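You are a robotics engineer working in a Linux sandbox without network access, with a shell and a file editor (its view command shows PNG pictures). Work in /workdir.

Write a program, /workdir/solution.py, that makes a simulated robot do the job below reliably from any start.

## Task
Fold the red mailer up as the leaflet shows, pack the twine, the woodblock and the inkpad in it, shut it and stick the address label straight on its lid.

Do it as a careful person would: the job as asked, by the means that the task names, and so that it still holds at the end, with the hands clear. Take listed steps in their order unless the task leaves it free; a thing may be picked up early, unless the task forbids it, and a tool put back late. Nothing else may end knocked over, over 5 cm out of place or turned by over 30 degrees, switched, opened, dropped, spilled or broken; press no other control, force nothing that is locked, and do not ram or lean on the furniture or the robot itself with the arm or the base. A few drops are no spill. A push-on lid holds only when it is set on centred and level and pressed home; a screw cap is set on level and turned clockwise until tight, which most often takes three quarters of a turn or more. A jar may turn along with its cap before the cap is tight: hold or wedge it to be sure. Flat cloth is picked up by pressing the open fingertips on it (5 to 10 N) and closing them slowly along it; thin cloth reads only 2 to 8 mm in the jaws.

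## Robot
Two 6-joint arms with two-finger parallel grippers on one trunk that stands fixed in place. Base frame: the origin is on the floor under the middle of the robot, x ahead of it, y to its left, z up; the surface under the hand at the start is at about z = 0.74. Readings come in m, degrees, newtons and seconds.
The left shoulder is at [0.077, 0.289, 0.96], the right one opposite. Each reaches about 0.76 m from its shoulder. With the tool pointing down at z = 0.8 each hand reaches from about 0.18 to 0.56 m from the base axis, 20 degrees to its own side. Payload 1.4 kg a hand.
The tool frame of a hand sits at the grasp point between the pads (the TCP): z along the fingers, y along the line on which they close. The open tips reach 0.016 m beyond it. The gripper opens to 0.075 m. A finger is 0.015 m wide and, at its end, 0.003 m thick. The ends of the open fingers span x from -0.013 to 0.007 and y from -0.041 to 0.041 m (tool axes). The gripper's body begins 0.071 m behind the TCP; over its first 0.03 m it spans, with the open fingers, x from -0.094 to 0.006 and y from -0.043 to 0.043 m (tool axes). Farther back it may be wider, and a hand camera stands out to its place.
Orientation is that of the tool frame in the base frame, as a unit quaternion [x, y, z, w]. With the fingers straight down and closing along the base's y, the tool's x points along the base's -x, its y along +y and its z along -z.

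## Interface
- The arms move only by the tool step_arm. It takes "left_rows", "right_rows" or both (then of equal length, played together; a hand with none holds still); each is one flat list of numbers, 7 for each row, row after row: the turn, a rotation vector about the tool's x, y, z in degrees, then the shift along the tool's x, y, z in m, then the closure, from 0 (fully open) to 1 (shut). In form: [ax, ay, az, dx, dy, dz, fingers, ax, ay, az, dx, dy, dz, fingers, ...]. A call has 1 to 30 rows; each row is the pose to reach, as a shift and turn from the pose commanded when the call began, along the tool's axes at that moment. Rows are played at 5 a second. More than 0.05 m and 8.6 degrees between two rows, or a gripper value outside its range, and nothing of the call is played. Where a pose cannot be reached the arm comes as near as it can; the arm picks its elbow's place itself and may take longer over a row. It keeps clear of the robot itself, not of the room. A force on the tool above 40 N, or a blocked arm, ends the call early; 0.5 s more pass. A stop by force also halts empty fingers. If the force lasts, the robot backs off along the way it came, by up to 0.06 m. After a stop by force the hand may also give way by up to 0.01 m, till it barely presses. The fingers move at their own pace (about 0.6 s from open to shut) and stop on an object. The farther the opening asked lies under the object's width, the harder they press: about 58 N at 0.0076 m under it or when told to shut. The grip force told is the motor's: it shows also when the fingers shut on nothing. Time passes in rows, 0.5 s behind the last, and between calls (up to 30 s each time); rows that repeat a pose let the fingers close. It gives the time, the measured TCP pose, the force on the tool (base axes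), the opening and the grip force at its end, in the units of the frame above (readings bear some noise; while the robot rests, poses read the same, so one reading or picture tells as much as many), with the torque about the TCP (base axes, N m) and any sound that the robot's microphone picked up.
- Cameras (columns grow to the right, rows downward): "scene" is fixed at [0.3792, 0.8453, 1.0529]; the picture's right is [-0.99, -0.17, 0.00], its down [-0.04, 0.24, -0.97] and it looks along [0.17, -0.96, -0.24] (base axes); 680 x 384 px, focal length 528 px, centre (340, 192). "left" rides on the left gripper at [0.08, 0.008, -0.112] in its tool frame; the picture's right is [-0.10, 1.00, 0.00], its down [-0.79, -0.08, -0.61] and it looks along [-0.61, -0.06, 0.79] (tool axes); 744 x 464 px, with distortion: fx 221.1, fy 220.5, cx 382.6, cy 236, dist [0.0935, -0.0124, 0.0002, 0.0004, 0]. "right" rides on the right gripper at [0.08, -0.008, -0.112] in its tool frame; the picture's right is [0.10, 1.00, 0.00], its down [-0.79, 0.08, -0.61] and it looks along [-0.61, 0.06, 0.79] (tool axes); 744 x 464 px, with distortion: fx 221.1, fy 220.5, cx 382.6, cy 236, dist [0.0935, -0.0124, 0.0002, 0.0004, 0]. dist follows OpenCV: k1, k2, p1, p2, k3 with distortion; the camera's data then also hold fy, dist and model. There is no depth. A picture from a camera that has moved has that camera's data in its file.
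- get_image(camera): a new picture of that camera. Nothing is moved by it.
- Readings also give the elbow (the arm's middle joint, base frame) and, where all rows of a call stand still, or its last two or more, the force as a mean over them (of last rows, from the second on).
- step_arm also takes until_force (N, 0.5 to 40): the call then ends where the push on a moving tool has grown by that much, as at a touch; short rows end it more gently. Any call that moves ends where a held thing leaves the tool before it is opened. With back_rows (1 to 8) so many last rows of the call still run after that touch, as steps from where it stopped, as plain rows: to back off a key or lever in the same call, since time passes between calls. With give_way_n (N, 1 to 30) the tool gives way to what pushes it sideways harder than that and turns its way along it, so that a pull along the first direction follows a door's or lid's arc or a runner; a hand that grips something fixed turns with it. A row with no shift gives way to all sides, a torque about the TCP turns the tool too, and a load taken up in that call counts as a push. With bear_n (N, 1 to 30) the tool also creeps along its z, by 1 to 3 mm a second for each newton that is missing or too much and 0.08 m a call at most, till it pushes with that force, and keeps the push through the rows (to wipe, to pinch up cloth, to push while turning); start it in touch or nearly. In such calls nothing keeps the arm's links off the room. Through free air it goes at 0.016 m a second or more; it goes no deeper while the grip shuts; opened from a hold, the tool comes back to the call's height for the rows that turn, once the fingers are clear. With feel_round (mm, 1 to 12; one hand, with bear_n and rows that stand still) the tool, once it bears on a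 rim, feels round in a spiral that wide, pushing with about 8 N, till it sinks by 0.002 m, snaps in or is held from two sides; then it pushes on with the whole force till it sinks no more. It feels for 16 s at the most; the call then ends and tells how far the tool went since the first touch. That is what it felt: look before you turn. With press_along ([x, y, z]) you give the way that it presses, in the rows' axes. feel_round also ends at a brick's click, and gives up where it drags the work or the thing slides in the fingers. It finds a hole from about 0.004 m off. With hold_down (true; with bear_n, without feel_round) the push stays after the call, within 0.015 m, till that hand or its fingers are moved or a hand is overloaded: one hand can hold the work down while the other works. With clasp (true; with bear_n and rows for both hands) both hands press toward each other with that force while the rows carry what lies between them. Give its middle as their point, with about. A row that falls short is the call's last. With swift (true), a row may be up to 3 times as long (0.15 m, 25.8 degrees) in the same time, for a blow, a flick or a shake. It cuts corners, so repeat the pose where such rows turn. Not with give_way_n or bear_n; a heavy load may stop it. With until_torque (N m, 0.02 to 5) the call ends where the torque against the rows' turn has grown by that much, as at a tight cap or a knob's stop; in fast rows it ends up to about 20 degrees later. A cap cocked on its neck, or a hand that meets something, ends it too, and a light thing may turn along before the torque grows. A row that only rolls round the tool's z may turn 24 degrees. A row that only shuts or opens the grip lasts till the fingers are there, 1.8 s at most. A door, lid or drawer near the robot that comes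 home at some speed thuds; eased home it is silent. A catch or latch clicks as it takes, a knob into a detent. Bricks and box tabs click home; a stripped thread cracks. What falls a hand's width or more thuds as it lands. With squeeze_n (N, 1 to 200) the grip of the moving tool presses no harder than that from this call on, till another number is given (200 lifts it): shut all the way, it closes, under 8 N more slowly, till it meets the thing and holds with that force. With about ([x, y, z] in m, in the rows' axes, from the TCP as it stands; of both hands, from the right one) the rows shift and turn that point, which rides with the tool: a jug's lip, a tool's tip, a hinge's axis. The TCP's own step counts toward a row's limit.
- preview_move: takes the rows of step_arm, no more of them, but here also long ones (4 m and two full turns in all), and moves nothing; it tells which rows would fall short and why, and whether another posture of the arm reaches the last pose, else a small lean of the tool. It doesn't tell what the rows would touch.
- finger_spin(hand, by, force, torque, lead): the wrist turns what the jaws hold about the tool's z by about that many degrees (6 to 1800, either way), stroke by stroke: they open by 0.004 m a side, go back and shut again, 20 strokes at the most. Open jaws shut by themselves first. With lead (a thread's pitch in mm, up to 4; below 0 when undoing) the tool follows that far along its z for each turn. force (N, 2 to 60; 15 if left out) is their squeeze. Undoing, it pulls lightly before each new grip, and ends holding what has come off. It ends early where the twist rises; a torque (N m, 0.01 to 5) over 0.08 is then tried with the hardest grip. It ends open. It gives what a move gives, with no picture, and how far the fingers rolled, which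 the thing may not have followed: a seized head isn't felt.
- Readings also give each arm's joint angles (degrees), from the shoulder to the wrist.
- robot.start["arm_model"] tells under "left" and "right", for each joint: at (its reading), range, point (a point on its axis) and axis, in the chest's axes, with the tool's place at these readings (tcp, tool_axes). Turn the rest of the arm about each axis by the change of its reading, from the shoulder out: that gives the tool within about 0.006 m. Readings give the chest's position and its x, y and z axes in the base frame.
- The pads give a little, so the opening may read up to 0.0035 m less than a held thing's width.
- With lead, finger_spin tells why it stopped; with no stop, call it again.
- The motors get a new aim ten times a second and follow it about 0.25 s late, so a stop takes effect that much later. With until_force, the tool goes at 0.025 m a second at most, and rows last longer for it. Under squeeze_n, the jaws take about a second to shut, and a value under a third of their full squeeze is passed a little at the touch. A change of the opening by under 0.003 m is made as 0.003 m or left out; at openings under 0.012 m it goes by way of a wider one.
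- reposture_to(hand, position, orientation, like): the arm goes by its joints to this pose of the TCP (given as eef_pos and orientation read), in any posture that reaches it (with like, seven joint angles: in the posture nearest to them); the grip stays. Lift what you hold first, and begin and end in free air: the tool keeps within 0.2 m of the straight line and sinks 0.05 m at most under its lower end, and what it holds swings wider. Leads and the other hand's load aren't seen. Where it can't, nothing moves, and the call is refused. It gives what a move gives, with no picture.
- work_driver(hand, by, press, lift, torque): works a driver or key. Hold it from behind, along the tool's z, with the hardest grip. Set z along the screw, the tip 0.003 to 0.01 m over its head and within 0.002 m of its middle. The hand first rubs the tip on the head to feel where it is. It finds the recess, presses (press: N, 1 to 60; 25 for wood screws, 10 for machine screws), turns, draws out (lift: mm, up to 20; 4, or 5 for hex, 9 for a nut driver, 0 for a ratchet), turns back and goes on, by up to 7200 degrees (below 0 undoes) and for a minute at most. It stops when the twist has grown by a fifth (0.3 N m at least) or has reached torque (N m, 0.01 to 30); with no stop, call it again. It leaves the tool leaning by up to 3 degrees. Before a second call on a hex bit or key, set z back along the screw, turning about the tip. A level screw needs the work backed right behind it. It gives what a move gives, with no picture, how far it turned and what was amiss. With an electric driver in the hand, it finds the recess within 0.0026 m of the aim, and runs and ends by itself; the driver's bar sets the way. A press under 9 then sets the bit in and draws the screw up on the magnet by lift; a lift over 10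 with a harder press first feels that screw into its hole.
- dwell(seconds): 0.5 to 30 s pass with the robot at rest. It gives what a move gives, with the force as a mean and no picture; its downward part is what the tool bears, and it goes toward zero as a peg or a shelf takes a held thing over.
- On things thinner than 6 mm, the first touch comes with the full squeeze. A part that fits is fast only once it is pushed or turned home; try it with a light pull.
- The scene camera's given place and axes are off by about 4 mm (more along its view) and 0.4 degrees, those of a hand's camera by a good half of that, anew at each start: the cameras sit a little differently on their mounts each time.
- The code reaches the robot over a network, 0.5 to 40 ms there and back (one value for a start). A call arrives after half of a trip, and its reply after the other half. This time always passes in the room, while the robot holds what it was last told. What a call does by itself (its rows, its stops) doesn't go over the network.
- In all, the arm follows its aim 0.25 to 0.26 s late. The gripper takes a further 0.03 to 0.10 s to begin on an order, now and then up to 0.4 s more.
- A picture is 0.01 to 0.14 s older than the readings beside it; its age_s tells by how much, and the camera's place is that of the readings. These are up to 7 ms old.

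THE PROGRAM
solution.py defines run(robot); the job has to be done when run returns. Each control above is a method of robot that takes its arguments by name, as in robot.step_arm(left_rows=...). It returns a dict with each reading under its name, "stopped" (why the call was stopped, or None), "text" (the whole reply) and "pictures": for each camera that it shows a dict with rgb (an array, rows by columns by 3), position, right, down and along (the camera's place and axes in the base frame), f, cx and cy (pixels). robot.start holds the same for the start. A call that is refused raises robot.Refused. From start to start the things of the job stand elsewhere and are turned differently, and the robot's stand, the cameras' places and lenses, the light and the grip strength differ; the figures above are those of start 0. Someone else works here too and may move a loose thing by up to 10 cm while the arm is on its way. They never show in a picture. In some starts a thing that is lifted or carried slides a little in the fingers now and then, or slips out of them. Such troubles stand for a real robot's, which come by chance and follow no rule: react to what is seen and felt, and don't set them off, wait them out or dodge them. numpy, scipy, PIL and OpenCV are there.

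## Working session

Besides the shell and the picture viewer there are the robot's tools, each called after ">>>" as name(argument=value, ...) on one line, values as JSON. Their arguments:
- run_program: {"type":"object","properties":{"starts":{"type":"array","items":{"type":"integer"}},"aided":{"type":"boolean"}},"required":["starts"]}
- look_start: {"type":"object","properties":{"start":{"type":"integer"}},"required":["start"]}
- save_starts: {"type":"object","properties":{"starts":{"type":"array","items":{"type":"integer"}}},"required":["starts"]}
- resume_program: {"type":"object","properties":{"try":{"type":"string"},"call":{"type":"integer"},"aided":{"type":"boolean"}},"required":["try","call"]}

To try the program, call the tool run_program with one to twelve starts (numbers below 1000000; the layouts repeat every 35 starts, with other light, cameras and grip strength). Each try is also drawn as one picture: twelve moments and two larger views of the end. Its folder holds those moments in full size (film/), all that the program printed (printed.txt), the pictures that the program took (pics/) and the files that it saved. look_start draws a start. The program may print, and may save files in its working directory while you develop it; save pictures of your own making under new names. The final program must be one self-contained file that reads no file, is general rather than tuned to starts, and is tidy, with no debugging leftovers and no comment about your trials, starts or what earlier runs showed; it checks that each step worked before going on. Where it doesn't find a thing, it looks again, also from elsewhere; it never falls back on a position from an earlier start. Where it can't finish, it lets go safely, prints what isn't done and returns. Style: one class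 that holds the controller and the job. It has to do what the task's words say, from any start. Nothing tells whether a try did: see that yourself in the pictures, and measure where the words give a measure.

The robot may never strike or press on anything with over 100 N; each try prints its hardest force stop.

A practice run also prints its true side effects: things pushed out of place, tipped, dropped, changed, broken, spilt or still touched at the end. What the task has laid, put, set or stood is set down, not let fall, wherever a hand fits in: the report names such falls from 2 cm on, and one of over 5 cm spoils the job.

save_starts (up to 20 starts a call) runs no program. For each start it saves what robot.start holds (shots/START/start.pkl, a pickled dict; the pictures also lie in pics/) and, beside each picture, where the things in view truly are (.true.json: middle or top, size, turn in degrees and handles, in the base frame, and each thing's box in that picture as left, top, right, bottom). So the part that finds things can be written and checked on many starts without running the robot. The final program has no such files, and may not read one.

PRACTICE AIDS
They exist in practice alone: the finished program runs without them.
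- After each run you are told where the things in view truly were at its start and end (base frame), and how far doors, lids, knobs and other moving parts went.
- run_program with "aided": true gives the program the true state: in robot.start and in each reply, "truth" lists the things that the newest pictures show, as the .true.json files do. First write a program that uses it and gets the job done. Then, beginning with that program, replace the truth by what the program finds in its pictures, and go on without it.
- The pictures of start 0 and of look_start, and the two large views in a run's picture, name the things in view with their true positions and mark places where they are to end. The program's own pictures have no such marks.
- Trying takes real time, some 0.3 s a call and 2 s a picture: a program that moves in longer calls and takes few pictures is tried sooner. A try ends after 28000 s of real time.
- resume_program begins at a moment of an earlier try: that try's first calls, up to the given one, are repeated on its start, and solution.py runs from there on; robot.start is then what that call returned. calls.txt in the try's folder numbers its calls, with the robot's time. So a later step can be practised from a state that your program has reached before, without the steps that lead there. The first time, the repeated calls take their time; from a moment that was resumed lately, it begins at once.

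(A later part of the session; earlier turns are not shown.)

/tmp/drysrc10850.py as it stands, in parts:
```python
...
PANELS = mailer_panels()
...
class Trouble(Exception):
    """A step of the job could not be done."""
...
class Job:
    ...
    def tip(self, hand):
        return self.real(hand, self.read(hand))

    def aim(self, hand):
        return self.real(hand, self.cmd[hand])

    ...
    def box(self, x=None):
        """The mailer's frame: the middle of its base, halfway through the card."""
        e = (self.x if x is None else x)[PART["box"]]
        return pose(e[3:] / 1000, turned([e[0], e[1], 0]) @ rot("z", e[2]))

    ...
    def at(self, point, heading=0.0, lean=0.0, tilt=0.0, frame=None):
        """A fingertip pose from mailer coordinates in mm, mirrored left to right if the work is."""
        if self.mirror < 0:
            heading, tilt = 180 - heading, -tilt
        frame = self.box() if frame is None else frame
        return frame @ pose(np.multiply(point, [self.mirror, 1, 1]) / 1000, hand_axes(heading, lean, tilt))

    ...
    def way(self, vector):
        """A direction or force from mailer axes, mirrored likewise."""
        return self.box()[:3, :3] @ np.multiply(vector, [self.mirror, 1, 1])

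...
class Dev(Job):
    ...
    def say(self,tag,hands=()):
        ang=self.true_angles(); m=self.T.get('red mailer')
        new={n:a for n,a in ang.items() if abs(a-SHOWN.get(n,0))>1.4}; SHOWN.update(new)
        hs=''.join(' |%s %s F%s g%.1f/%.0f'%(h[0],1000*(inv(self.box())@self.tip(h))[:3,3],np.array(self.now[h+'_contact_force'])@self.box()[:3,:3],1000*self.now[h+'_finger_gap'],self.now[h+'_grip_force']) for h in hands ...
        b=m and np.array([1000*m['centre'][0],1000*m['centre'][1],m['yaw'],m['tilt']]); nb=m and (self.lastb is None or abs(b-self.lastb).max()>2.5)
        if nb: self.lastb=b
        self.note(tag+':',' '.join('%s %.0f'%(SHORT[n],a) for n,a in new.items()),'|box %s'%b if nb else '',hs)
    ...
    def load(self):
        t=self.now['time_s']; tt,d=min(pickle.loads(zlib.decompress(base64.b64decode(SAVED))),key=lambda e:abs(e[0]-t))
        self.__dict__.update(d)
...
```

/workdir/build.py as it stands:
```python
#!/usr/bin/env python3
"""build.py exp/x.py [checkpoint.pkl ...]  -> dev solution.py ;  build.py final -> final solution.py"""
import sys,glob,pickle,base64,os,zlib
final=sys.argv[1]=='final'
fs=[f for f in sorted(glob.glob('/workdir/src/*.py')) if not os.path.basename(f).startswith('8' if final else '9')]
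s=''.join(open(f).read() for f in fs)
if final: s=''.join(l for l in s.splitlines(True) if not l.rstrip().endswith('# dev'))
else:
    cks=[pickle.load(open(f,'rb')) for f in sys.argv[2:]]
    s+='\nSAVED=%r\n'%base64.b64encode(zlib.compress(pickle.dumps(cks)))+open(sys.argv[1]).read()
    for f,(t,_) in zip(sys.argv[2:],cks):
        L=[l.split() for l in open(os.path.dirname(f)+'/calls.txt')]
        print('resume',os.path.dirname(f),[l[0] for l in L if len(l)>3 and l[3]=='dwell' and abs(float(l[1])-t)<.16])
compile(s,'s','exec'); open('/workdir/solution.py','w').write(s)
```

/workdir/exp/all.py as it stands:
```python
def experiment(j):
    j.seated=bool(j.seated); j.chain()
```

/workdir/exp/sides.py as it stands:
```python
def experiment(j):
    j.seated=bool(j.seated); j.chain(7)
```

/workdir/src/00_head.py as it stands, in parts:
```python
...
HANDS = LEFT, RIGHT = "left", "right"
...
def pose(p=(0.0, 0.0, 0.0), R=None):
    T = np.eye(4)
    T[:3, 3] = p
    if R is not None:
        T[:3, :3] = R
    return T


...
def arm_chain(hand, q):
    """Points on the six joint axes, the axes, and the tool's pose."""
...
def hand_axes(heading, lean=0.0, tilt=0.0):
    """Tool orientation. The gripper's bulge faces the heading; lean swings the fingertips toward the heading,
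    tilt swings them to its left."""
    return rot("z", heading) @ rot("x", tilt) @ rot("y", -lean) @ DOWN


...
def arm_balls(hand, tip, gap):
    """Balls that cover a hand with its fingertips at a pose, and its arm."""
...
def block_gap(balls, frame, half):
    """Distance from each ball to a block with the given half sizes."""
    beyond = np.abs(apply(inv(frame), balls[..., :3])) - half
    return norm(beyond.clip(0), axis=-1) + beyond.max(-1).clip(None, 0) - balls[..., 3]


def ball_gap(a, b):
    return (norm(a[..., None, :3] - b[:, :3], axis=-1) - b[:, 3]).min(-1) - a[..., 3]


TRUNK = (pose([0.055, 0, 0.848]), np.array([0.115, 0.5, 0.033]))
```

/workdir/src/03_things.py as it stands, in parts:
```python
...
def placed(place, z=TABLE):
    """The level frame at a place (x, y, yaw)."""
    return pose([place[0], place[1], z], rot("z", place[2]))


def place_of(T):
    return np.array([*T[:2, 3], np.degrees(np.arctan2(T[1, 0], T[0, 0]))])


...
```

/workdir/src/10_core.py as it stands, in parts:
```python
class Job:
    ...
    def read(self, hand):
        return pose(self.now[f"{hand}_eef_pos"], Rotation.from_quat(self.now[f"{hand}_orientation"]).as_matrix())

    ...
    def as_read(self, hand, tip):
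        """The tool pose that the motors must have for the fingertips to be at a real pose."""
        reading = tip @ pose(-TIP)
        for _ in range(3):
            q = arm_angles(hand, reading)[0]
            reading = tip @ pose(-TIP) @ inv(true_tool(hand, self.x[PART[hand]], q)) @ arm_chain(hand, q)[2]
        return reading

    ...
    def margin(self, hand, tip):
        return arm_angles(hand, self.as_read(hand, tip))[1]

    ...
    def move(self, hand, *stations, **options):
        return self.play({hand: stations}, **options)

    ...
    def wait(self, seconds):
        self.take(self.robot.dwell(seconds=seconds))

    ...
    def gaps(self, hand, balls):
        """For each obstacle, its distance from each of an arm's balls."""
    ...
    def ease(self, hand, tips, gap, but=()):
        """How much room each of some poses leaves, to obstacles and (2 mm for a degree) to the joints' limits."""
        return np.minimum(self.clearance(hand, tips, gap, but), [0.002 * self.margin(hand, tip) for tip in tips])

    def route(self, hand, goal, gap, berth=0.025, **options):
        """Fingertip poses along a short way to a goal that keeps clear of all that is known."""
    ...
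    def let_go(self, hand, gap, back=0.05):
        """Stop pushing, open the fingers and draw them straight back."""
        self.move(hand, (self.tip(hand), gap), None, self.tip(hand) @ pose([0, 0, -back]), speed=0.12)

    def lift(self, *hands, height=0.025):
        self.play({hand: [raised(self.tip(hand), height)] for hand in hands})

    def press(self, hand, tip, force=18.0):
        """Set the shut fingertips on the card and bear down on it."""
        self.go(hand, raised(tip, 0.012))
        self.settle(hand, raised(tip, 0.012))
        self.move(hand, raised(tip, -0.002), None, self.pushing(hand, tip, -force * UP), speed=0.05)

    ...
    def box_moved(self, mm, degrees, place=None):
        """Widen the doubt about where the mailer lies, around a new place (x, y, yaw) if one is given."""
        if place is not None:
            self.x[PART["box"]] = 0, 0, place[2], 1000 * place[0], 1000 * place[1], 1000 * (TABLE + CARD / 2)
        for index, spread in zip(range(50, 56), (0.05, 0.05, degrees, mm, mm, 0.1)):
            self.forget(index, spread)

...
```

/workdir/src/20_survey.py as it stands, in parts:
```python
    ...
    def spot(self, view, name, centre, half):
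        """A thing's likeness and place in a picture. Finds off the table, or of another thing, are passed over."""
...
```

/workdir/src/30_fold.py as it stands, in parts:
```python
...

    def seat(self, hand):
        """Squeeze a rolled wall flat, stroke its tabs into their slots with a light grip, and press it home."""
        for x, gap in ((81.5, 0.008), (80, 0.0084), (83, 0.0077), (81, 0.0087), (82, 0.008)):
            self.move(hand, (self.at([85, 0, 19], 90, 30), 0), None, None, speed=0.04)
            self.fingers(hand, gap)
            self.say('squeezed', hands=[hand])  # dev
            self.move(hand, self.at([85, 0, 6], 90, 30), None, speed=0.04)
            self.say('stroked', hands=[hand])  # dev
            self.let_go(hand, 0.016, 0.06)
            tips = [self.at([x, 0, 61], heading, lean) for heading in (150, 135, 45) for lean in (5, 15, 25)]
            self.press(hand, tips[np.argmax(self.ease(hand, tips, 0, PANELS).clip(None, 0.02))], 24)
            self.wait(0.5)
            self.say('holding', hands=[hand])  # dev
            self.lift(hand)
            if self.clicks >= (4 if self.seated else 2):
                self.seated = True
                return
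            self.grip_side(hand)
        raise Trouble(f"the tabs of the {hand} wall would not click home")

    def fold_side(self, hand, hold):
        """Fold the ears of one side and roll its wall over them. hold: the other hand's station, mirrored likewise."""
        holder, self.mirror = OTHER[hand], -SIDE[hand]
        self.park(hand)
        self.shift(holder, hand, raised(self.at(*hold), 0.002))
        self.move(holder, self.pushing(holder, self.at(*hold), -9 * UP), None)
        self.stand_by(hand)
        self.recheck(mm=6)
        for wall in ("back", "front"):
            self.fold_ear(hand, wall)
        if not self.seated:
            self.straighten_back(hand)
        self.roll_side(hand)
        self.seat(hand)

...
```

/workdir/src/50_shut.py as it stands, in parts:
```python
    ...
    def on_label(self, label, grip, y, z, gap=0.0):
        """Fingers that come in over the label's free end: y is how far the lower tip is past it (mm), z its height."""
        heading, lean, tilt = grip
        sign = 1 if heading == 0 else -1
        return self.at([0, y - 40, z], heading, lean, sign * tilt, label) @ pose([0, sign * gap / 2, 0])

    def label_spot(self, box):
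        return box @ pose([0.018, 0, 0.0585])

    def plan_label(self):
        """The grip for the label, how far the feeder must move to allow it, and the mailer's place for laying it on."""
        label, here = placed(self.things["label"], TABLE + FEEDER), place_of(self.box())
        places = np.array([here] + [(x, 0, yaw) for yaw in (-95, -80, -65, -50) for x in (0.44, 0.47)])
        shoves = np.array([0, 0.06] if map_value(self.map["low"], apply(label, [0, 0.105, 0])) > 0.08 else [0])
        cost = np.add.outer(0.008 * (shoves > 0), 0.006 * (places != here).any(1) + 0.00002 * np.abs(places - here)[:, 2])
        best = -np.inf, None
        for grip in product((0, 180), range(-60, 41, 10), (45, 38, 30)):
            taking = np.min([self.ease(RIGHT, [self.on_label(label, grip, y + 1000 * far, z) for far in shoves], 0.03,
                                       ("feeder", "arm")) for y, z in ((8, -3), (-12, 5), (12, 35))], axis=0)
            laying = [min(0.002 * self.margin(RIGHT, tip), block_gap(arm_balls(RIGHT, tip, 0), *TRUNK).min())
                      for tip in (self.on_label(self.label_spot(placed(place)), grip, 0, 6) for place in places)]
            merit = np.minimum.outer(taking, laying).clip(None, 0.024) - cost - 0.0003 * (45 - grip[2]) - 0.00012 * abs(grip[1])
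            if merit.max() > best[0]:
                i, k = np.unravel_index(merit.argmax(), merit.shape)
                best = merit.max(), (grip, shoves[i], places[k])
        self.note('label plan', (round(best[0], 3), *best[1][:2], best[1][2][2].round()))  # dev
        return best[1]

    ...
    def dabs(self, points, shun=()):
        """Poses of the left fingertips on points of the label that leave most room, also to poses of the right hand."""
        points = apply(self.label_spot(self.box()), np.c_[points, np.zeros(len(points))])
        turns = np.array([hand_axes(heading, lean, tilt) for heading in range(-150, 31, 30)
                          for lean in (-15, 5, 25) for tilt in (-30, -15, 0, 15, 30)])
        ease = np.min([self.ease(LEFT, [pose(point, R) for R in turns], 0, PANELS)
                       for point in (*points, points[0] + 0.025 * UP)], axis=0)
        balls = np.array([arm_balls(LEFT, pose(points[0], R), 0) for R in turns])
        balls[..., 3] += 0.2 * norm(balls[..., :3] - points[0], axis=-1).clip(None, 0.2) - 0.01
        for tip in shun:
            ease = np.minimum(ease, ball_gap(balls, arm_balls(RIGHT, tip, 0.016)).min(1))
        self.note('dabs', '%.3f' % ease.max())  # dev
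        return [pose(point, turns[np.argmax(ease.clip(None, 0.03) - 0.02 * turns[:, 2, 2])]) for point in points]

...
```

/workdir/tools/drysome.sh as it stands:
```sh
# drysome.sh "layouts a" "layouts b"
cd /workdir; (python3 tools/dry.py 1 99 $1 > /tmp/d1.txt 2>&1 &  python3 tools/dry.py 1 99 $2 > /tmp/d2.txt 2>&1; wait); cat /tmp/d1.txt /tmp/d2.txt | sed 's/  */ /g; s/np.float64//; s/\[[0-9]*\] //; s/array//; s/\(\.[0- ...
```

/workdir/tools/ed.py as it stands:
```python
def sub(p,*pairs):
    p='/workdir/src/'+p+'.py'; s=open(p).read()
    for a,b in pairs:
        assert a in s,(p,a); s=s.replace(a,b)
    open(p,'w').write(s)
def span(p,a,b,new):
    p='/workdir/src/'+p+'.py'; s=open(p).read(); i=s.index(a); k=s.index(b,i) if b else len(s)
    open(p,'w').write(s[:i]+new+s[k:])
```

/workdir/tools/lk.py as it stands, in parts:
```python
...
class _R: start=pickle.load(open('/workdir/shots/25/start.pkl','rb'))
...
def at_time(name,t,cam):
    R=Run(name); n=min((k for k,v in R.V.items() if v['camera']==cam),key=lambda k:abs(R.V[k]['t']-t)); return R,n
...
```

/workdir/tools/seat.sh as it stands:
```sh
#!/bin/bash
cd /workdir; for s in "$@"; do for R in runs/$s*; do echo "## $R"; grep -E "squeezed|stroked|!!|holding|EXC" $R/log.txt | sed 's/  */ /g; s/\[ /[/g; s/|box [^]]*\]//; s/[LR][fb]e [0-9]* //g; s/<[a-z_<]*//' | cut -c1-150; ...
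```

View /workdir/runs/078_start8/film.png

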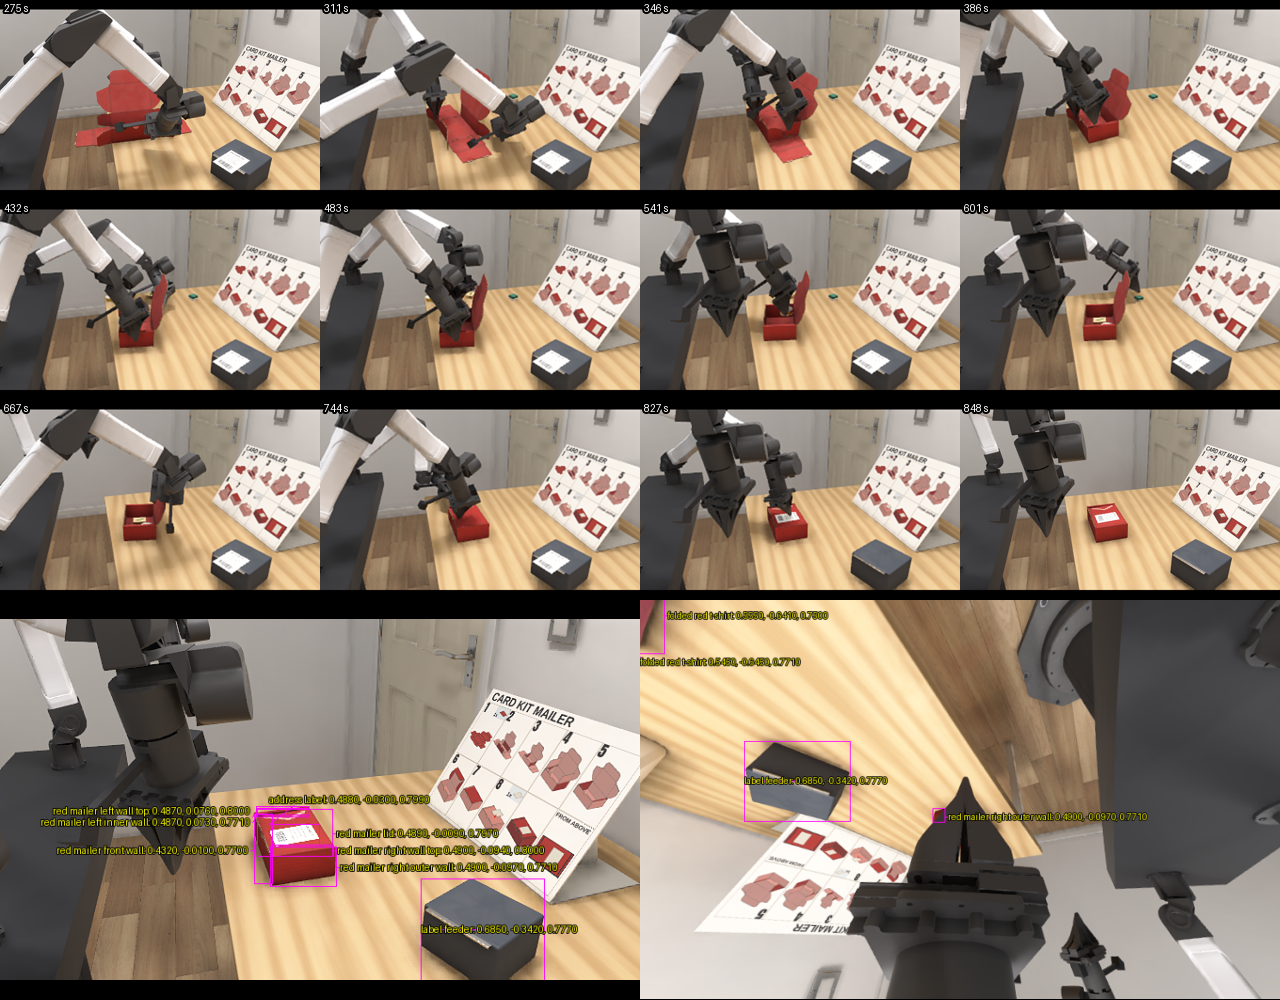

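```bash
cd /workdir && python3 - <<'E'
import sys; sys.path.insert(0,'tools')
from ed import *
span('30_fold','    def seat(self, hand):','    def fold_side(','''    def seat(self, hand):
        """Stroke a rolled wall's tabs into their slots, with a grip light enough to slide, and press it home."""
        tabs = 4 if self.seated else 2
        for attempt in range(10):
            self.move(hand, (self.at([85, 0, 18], 90, 30), 0.0082), None, None, speed=0.04)
            self.say('squeezed', hands=[hand])  # dev
            if self.now[f"{hand}_grip_force"] < 26 or attempt % 4 == 3:
                self.move(hand, self.at([85, 0, 6], 90, 30), None, speed=0.04)
                self.say('stroked', hands=[hand])  # dev
            self.move(hand, (None, 0.014), None, self.at([85, 0, 22], 90, 30), speed=0.06)
            if self.clicks >= tabs:
                break
        self.let_go(hand, 0.018, 0.055)
        tips = [self.at([81.5, 0, 61], heading, lean) for heading in (150, 135, 45) for lean in (5, 15, 25)]
        self.press(hand, tips[np.argmax(self.ease(hand, tips, 0, PANELS).clip(None, 0.02))], 24)
        self.wait(0.5)
        self.say('holding', hands=[hand])  # dev
        self.lift(hand)
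        if self.clicks < tabs:
            raise Trouble(f"the tabs of the {hand} wall would not click home")
        self.seated = True

''')
E
python3 build.py exp/sides.py runs/073_start21/ck_05.pkl runs/073_start8/ck_05.pkl runs/073_start17/ck_05.pkl; cat tools/lk.py | cut -c1-200
```

```text
resume runs/073_start21 ['211']
resume runs/073_start8 ['196']
resume runs/073_start17 ['206']
"""from tools.lk import * ; R=Run('051_start25'); R.show([44,60])"""
import glob,sys,pickle,numpy as np,os
src=''.join(open(f).read() for f in sorted(glob.glob('/workdir/src/*.py')) if os.path.basename(f)[0]!='9')
exec(src,globals()); sys.stdout=_out
class _R: start=pickle.load(open('/workdir/shots/25/start.pkl','rb'))
class Run:
    loaded=()
    def __init__(s,name):
        s.dir=glob.glob('/workdir/runs/%s'%name)[0]; V,L=pickle.load(open(s.dir+'/looks.pkl','rb'))[:2]
        s.V={v['n']:v for v in V}; s.L={l['n'][0]:l for l in L}; s.j=Job(_R())
    def view(s,n,x=None):
        v=dict(s.V[n]); v['rgb']=cv2.imdecode(v['jpg'],1)[:,:,::-1].astype(np.float32)
        if x is not None: v['pose']=s.j.camera_pose(v,x)
        v['robot']=robot_mask(v['rgb']); v['slack']=np.full(6,.01) if v['camera']=='scene' else SLACK+.1*abs(v['lag'])
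        v['straight']=straighten(v); return v
    def pics(s,n,x=None,sc=1):
        l=s.L[n]; x=l['x'] if x is None else x
        return [draw_model(s.view(k,x),panel_frames(s.j.box(x),s.j.angles(x)),sc) for k in l['n'][:2]]
    def show(s,ns,out='/tmp/o.jpg'):
        cv2.imwrite(out,np.vstack([np.hstack(s.pics(n)) for n in ns]))
    def redo(s,n):
        l=s.L[n]; j=s.j; j.x,j.cov=l['x0'].copy(),l['cov0'].copy(); V={s.V[k]['camera']:s.view(k,j.x) for k in l['n']}
        j.view=lambda c:V[c]; j.look(*V,scan=l['scan']); return j
    def err(s,n,x):
        m=s.L[n]['T']['red mailer']; return (place_of(s.j.box(x))-[*m['centre'][:2],m['yaw']])*[1000,1000,1]
    def true(s,n): T=s.L[n]['T']; return {k:T['red mailer '+t]['now'] for k,t in TRUE_NAME.items() if 'red mailer '+t in T}
def at_time(name,t,cam):
    R=Run(name); n=min((k for k,v in R.V.items() if v['camera']==cam),key=lambda k:abs(R.V[k]['t']-t)); return R,n
def sheet(items,cols=3,size=(500,312)):
    ims=[]
    for name,t,cam in items:
        R,n=at_time(name,t,cam); im=cv2.resize(cv2.imdecode(R.V[n]['jpg'],1),size,interpolation=cv2.INTER_AREA)
        cv2.putText(im,'%s #%d t%.0f'%(name,n,R.V[n]['t']),(4,14),0,.5,(0,255,255),1); ims.append(im)
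    ims+=[0*ims[0]]*(-len(ims)%cols)
    cv2.imwrite('/tmp/o.jpg',np.vstack([np.hstack(ims[i:i+cols]) for i in range(0,len(ims),cols)]))
```

>>> resume_program(try="runs/073_start21", call=211, aided=true)

```text
start 21: the program ran to its end; ended at 515 s after 129 calls; force stops 0; side effects: none; picture: runs/081_start21/film.png
truly, at the start (base frame, m): red mailer middle [0.371, -0.085, 0.741], turned 70.0 degrees; twine middle [0.549, 0.146, 0.749], turned -103.0 degrees; red mailer inside top [0.368, -0.083, 0.743], turned 70.0 degrees; woodblock middle [0.333, 0.173, 0.749], turned 78.0 degrees; inkpad middle [0.579, 0.226, 0.749], turned 177.0 degrees; address label middle [0.515, -0.388, 0.815], turned -55.0 degrees; red mailer left outer wall middle [0.33, -0.195, 0.741], turned to -0.0 degrees (shut 90.0, open 0.0); red mailer left wall top middle [0.319, -0.225, 0.741], turned to 0.0 degrees (shut 90.0, open 0.0); red mailer left front ear middle [0.412, -0.217, 0.741], turned to -0.0 degrees (shut 90.0, open 0.0); red mailer left inner wall middle [0.308, -0.255, 0.741], turned to 0.0 degrees (shut 90.0, open 0.0); red mailer left back ear middle [0.254, -0.158, 0.741], turned to 0.0 degrees (shut 90.0, open 0.0); red mailer front wall middle [0.451, -0.115, 0.741], turned to 0.0 degrees (shut 90.0, open 0.0); red mailer back wall middle [0.291, -0.055, 0.741], turned to -0.0 degrees (shut 90.0, open 0.0); red mailer left lid wing middle [0.177, -0.117, 0.741], turned to 0.0 degrees (shut 90.0, open 0.0); red mailer right outer wall middle [0.412, 0.025, 0.741], turned to -0.0 degrees (shut 90.0, open 0.0); red mailer right front ear middle [0.489, -0.011, 0.741], turned to -0.0 degrees (shut 90.0, open 0.0)
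truly, at the end (base frame, m): red mailer middle [0.423, -0.005, 0.741], turned -100.0 degrees; twine middle [0.516, 0.284, 0.749], turned 157.0 degrees; woodblock middle [0.329, 0.31, 0.749], turned 122.0 degrees; inkpad middle [0.579, 0.226, 0.749], turned 177.0 degrees; address label middle [0.515, -0.388, 0.815], turned -55.0 degrees; red mailer right wall top middle [0.408, -0.089, 0.8], turned to 79.4 degrees (shut 90.0, open 0.0); red mailer right front ear middle [0.377, -0.083, 0.769], turned to 89.5 degrees (shut 90.0, open 0.0); red mailer right inner wall middle [0.408, -0.085, 0.772], turned to 99.8 degrees (shut 90.0, open 0.0); red mailer right outer wall middle [0.407, -0.092, 0.771], turned to 89.6 degrees (shut 90.0, open 0.0); red mailer front wall middle [0.367, 0.005, 0.77], turned to 89.8 degrees (shut 90.0, open 0.0); red mailer right lid wing middle [0.475, -0.114, 0.854], turned to -0.1 degrees (shut 90.0, open 0.0); red mailer lid middle [0.492, -0.018, 0.853], turned to -12.9 degrees (shut 90.0, open 0.0); red mailer back wall middle [0.479, -0.015, 0.771], turned to 89.1 degrees (shut 90.0, open 0.0); red mailer left wall top middle [0.438, 0.079, 0.8], turned to 84.3 degrees (shut 90.0, open 0.0); red mailer left inner wall middle [0.437, 0.075, 0.772], turned to 94.9 degrees (shut 90.0, open 0.0); red mailer tuck flap middle [0.51, -0.021, 0.931], turned to 1.5 degrees (shut 90.0, open 0.0)
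truly, parts that move: red mailer left outer wall turns from 90 (shut) to 0 (open) degrees: -0 at the start, -0 to 90.5 on the way, 89.5 at the end; red mailer left wall top turns from 90 (shut) to 0 (open) degrees: 0 at the start, 0 to 99.1 on the way, 84.3 at the end; red mailer left front ear turns from 90 (shut) to 0 (open) degrees: -0 at the start, -14.1 to 162.3 on the way, 89.5 at the end; red mailer left inner wall turns from 90 (shut) to 0 (open) degrees: 0 at the start, 0 to 109.2 on the way, 94.9 at the end; red mailer left back ear turns from 90 (shut) to 0 (open) degrees: 0 at the start, -11.6 to 172 on the way, 89.5 at the end; red mailer front wall turns from 90 (shut) to 0 (open) degrees: 0 at the start, 0 to 91.8 on the way, 89.8 at the end; red mailer back wall turns from 90 (shut) to 0 (open) degrees: -0 at the start, -0 to 91.5 on the way, 89.1 at the end; red mailer left lid wing turns from 90 (shut) to 0 (open) degrees: 0 at the start, 0 to 0.1 on the way, 0.1 at the end
```

```bash
cd /workdir && bash tools/seat.sh 081
```

```text
## runs/081_start21
[381] squeezed: Rtop 72 Rinner 108 |r [83 4 22] F[-0 2 6] g8.7/30
[384] squeezed: |r [83 -0 19] F[-0 -1 4] g9.1/9
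[385] stroked: Rtop 74 Rinner 106 |r [84 1 12] F[1 -3 10] g9.2/9
[388] squeezed: |r [84 -1 20] F[0 -3 5] g8.7/36
[391] squeezed: |r [84 -1 20] F[1 -0 6] g9.1/11
[392] stroked: Rtop 78 Rinner 102 |r [84 2 11] F[1 -3 13] g9.2/11
[395] squeezed: Rtop 77 Rinner 104 |r [85 -1 20] F[-1 2 4] g8.7/36
[398] squeezed: |r [84 -2 19] F[1 -3 5] g9.2/10
[399] stroked: Rtop 79 Rinner 102 |r [85 0 12] F[0 -4 13] g9.2/10
[402] squeezed: |r [85 0 19] F[-0 -1 -0] g8.8/36
[405] squeezed: Rtop 77 |r [84 -1 19] F[1 -2 1] g9.2/10
[406] stroked: |r [85 1 12] F[2 -4 11] g9.2/10
[409] squeezed: Rinner 103 |r [84 -1 20] F[1 -1 5] g8.7/36
[412] squeezed: |r [84 -1 20] F[0 -2 5] g9.2/10
[414] stroked: Rtop 79 Rinner 101 |r [85 2 12] F[1 -4 12] g9.2/10
 !![422] heard: click, click press
[423] holding: back 88 Rtop 80 Rinner 99 |r [81 -4 56] F[-0 0 21] g0.0/42
[492] squeezed: Ltop 69 Linner 109 |l [-83 6 24] F[-1 -3 9] g9.7/10
 !![493] heard: click, click seat
[493] stroked: Ltop 82 Linner 98 |l [-84 7 17] F[-1 -4 16] g8.9/27
[503] holding: Ltop 84 Linner 95 |l [-82 -1 55] F[2 1 18] g0.0/45
```

```bash
cd /workdir && python3 - <<'E'
import sys; sys.path.insert(0,'tools')
from ed import *
span('30_fold','        tips = [self.at([81.5, 0, 61]','    def fold_side(','''        for y, force in ((0, 25), (12, 31), (-12, 31)):
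            tips = [self.at([81.5, y, 61], heading, lean) for heading in (150, 135, 45) for lean in (5, 15, 25)]
            self.press(hand, tips[np.argmax(self.ease(hand, tips, 0, PANELS).clip(None, 0.02))], force)
            self.wait(0.5)
            self.say('holding', hands=[hand])  # dev
            self.lift(hand)
            if self.clicks >= tabs:
                self.seated = True
                return
        raise Trouble(f"the tabs of the {hand} wall would not click home")

''')
E
python3 - <<'E'
from tools.lk import *
R,nl=at_time('078_start8',801,'left'); _,nr=at_time('078_start8',801,'right')
j=R.j; j.__dict__.update(pickle.load(open(R.dir+'/ck_12.pkl','rb'))[1])
q={LEFT:R.V[nl]['q'],RIGHT:R.V[nr]['q']}
j.read=lambda h:arm_chain(h,q[h])[2]; j.cmd={h:j.read(h) for h in HANDS}; j.gap={LEFT:0,RIGHT:.016}
print(q)
goal=pose([0.29,-0.34,0.94],hand_axes(55,15))
t=time.time(); way=j.route(RIGHT,goal,.016); print(time.time()-t)
for T in [j.tip(RIGHT)]+way[:14]:
    G=j.gaps(RIGHT,arm_balls(RIGHT,T,.016)); n=min(G,key=lambda k:G[k].min())
    print(T[:3,3]*1000,n,G[n].argmin(),'%.0f'%(1000*G[n].min()),'arm',G['arm'].argmin(),'%.0f'%(1000*G['arm'].min()),len(G[n]))
E
```

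```text
{'left': array([24, 60, 56, 45, 60, 55]), 'right': array([57, 56, 68, 62, 139, -16])}
5.934351444244385
[412 -34 851] arm 40 -2 arm 40 -2 48
[403 -40 857] arm 40 -1 arm 40 -1 48
[393 -45 862] arm 40 2 arm 40 2 48
[383 -51 868] arm 40 6 arm 40 6 48
[372 -58 873] arm 39 9 arm 39 9 48
[362 -65 877] arm 39 13 arm 39 13 48
[360 -77 881] arm 39 17 arm 39 17 48
[366 -95 885] arm 39 27 arm 39 27 48
[371 -113 888] arm 25 27 arm 25 27 48
[375 -131 891] arm 25 21 arm 25 21 48
[378 -148 894] arm 38 25 arm 38 25 48
[380 -165 897] arm 38 33 arm 38 33 48
[381 -182 900] arm 38 48 arm 38 48 48
[380 -198 902] arm 38 67 arm 38 67 48
[379 -213 905] arm 32 87 arm 32 87 48
```

```bash
cd /workdir && python3 - <<'E'
import sys; sys.path.insert(0,'tools')
from ed import *
sub('50_shut',('for lean in (-15, 5, 25) for tilt in (-30, -15, 0, 15, 30)','for lean in (-15, 5, 25, 42) for tilt in (-30, -15, 0, 15, 30)'))
E
python3 - <<'E'
from tools.lk import *
for name,t,sg in(('078_start8',785,-1),('073_start4',760,-1),('073_start16',0,0),('073_start17',0,0),('073_start21',0,0)):
    if not t:
        L=open('runs/%s/log.txt'%name).read(); t=int(re.findall(r'\[(\d+)\] laid',L)[0]); sg=-1 if ', (180,' in L else 1
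    R,nl=at_time(name,t,'left'); _,nr=at_time(name,t,'right')
    j=R.j; j.__dict__.update(pickle.load(open(R.dir+'/ck_12.pkl','rb'))[1]); j.x=R.L[nl]['x']
    q={LEFT:R.V[nl]['q'],RIGHT:R.V[nr]['q']}
    j.read=lambda h:arm_chain(h,q[h])[2]; j.cmd={h:j.read(h) for h in HANDS}; j.gap={LEFT:0,RIGHT:0}; j.note=print; j.mirror=1
    opened=j.aim(RIGHT)@pose([0,.005*sg,0]); away=[pose(j.way(s))@opened for s in((0,-.05,0),(0,-.055,.04))]
    T=j.dabs([(0,.016)],[opened,*away])[0]
    print(name,'z',100*T[:3,2],'x',100*T[:3,0],'margin %.0f'%j.margin(LEFT,T),[('%.0f'%(1000*g.min()),g.argmin(),'%.0f'%(1000*g[16:].min())) for a in(opened,*away) for g in[ball_gap(arm_balls(LEFT,T,0),arm_balls(RIGHT,a,.016))]])
E
```

```text
dabs -0.031
078_start8 z [1 -77 -64] x [-66 48 -58] margin 44 [('-5', np.int64(37), '-5'), ('21', np.int64(43), '21'), ('-1', np.int64(43), '-1')]
dabs 0.003
073_start4 z [1 -77 -64] x [-66 48 -58] margin 47 [('15', np.int64(1), '16'), ('59', np.int64(37), '59'), ('41', np.int64(43), '41')]
dabs -0.033
073_start16 z [20 -18 -96] x [-85 -52 -8] margin 47 [('5', np.int64(18), '5'), ('23', np.int64(43), '23'), ('-4', np.int64(43), '-4')]
dabs 0.014
073_start17 z [-19 -67 -72] x [-17 74 -65] margin 42 [('17', np.int64(1), '29'), ('66', np.int64(1), '70'), ('46', np.int64(44), '46')]
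dabs 0.026
073_start21 z [-18 -59 -78] x [-64 68 -37] margin 20 [('21', np.int64(1), '59'), ('70', np.int64(0), '98'), ('85', np.int64(1), '88')]
```

```bash
cd /workdir && python3 - <<'E'
import sys; sys.path.insert(0,'tools')
from ed import *
sub('50_shut',('''            laying = [min(0.002 * self.margin(RIGHT, tip), block_gap(arm_balls(RIGHT, tip, 0), *TRUNK).min())
                      for tip in (self.on_label(self.label_spot(placed(place)), grip, 0, 6) for place in places)]
''','''            laying = [laying_room(self.on_label(spot, grip, 0, 6), arms) for spot, arms in zip(spots, pinning)]
'''),
('''        best = -np.inf, None
        for grip in''','''        spots = [self.label_spot(placed(place)) for place in places]
        pinning = [np.array([arm_balls(LEFT, pose(spot[:3, 3], hand_axes(heading, lean)), 0)[16:]
                             for heading in (-120, -90, -60) for lean in (15, 40)]) for spot in spots]

        def laying_room(tip, left_arms):
            balls = arm_balls(RIGHT, tip, 0)
            return min(0.002 * self.margin(RIGHT, tip), block_gap(balls, *TRUNK).min(),
                       0.006 + 0.4 * ball_gap(left_arms, balls).min(1).max())

        best = -np.inf, None
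        for grip in'''))
E
python3 - <<'E'
from tools.lk import *
for d in sorted(glob.glob('runs/068*/ck_12.pkl')+glob.glob('runs/07[38]*/ck_12.pkl')):
    j=Job(_R()); j.__dict__.update(pickle.load(open(d,'rb'))[1]); j.read=lambda h:j.cmd[h]; j.note=lambda *a:print(d[5:-10],str(a[1]).replace('np.float64',''),end=' '); j.mirror=1
    t=time.time(); g,s,p=j.plan_label(); print(p*[1000,1000,1],place_of(j.box())*[1000,1000,1],'%.1fs'%(time.time()-t),end=' ')
    j.box_moved(1,1,p); T=j.on_label(j.label_spot(j.box()),g,14,9); j.cmd[RIGHT]=j.as_read(RIGHT,T); j.note=lambda *a:0
    away=[pose(j.way(s))@T for s in((0,-.05,0),(0,-.055,.04))]; D=j.dabs([(0,.016)],[T,*away])[0]
    print([('%.0f'%(1000*g[16:].min())) for a in(T,*away) for g in[ball_gap(arm_balls(LEFT,D,0),arm_balls(RIGHT,a,.016))]])
E
```

```text
Traceback (most recent call last):
  File "<stdin>", line 3, in <module>
NameError: name '_R' is not defined
```

```bash
cd /workdir && cat > tools/labelplan.py <<'E'
exec(open('/workdir/tools/lk.py').read())
for d in sorted(glob.glob('runs/068*/ck_12.pkl')+glob.glob('runs/07[38]*/ck_12.pkl')):
    j=Job(_R()); j.__dict__.update(pickle.load(open(d,'rb'))[1]); j.read=lambda h:j.cmd[h]; j.note=lambda *a:print(d[5:-10],str(a[1]).replace('np.float64',''),end=' '); j.mirror=1
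    t=time.time(); g,s,p=j.plan_label(); print(p*[1000,1000,1],place_of(j.box())*[1000,1000,1],'%.1fs'%(time.time()-t),end=' ')
    j.box_moved(1,1,p); T=j.on_label(j.label_spot(j.box()),g,14,9); j.cmd[RIGHT]=j.as_read(RIGHT,T); j.note=lambda *a:0
    away=[pose(j.way(s))@T for s in((0,-.05,0),(0,-.055,.04))]; D=j.dabs([(0,.016)],[T,*away])[0]
    print(*[('%.0f'%(1000*g[16:].min())) for a in(T,*away) for g in[ball_gap(arm_balls(LEFT,D,0),arm_balls(RIGHT,a,.016))]])
E
python3 tools/labelplan.py
```

```text
068_start0 ((0.017), (0, 0, 45), (0.0), (-65.0)) [440 0 -65] [445 7 -94] 1.6s 56 88 79
068_start1 ((0.02), (180, 0, 45), (0.0), (-94.0)) [445 -13 -94] [445 -13 -94] 1.6s 27 65 51
068_start12 ((0.02), (180, 0, 45), (0.0), (-94.0)) [434 -21 -94] [434 -21 -94] 1.6s 37 73 46
068_start13 ((0.019), (180, -10, 45), (0.0), (-91.0)) [445 5 -91] [445 5 -91] 1.6s 13 58 38
068_start14 ((0.018), (0, 0, 45), (0.0), (-65.0)) [440 0 -65] [443 -8 -88] 1.6s 56 88 79
068_start15 ((0.015), (0, 0, 38), (0.0), (-50.0)) [440 0 -50] [439 -4 -90] 1.6s 58 100 90
068_start5 ((0.017), (0, 0, 45), (0.0), (-65.0)) [440 0 -65] [427 -35 -95] 1.6s 56 88 79
068_start9 ((0.02), (180, 0, 45), (0.0), (-90.0)) [454 8 -90] [454 8 -90] 1.6s 31 74 55
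073_start16 ((0.017), (0, 0, 45), (0.0), (-65.0)) [440 0 -65] [431 -19 -95] 1.6s 56 88 79
073_start17 ((0.02), (180, 0, 45), (0.0), (-93.0)) [427 -20 -93] [427 -20 -93] 1.6s 38 81 54
073_start21 ((0.018), (0, 0, 45), (0.0), (-65.0)) [440 0 -65] [452 -6 -89] 1.6s 56 88 79
073_start22 ((0.02), (180, 0, 45), (0.0), (-93.0)) [431 -37 -93] [431 -37 -93] 1.6s 38 75 50
073_start23 ((0.017), (0, 0, 45), (0.0), (-65.0)) [440 0 -65] [432 -20 -96] 1.6s 56 88 79
073_start24 ((0.018), (180, -10, 45), (0.0), (-95.0)) [444 -23 -95] [444 -23 -95] 1.6s 10 55 31
073_start26 ((0.019), (180, -10, 45), (0.0), (-93.0)) [431 -26 -93] [431 -26 -93] 1.6s 33 65 39
073_start4 ((-0.002), (180, -50, 30), (0.06), (-50.0)) [440 0 -50] [442 -8 -96] 1.6s 54 95 70
078_start8 ((0.018), (0, 0, 45), (0.0), (-65.0)) [440 0 -65] [488 -11 -88] 1.6s 56 88 79
```

```bash
cd /workdir && python3 - <<'E'
import sys; sys.path.insert(0,'tools')
from ed import *
sub('50_shut',('self.on_label(spot, grip, 0, 6)','self.on_label(spot, grip, 10, 8)'))
E
python3 tools/labelplan.py | awk '{print $1,$2,$3,$4,$5,$7,$(NF-2),$(NF-1),$NF}'; python3 build.py exp/all.py
```

```text
068_start0 ((0.017), (0, 0, 45), (-50.0)) 56 91 80
068_start1 ((0.016), (180, 0, 45), (-94.0)) 27 65 51
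068_start12 ((0.017), (0, 0, 45), (-50.0)) 56 91 80
068_start13 ((0.015), (180, -10, 45), (-91.0)) 13 58 38
068_start14 ((0.017), (0, 0, 45), (-50.0)) 48 89 75
068_start15 ((0.014), (0, -30, 45), (-80.0)) 63 97 73
068_start5 ((0.017), (0, 0, 45), (-50.0)) 48 89 75
068_start9 ((0.017), (0, 0, 45), (-50.0)) 48 89 75
073_start16 ((0.017), (0, 0, 45), (-50.0)) 56 91 80
073_start17 ((0.016), (180, 40, 45), (-93.0)) 60 95 82
073_start21 ((0.017), (0, 0, 45), (-50.0)) 48 89 75
073_start22 ((0.017), (0, 0, 45), (-50.0)) 56 91 80
073_start23 ((0.017), (0, 0, 45), (-50.0)) 56 91 80
073_start24 ((0.015), (180, -10, 45), (-95.0)) 10 55 31
073_start26 ((0.017), (0, 0, 45), (-50.0)) 56 91 80
073_start4 ((-0.004), (180, -50, 30), (-50.0)) 54 95 70
078_start8 ((0.017), (0, 0, 45), (-50.0)) 56 91 80
```

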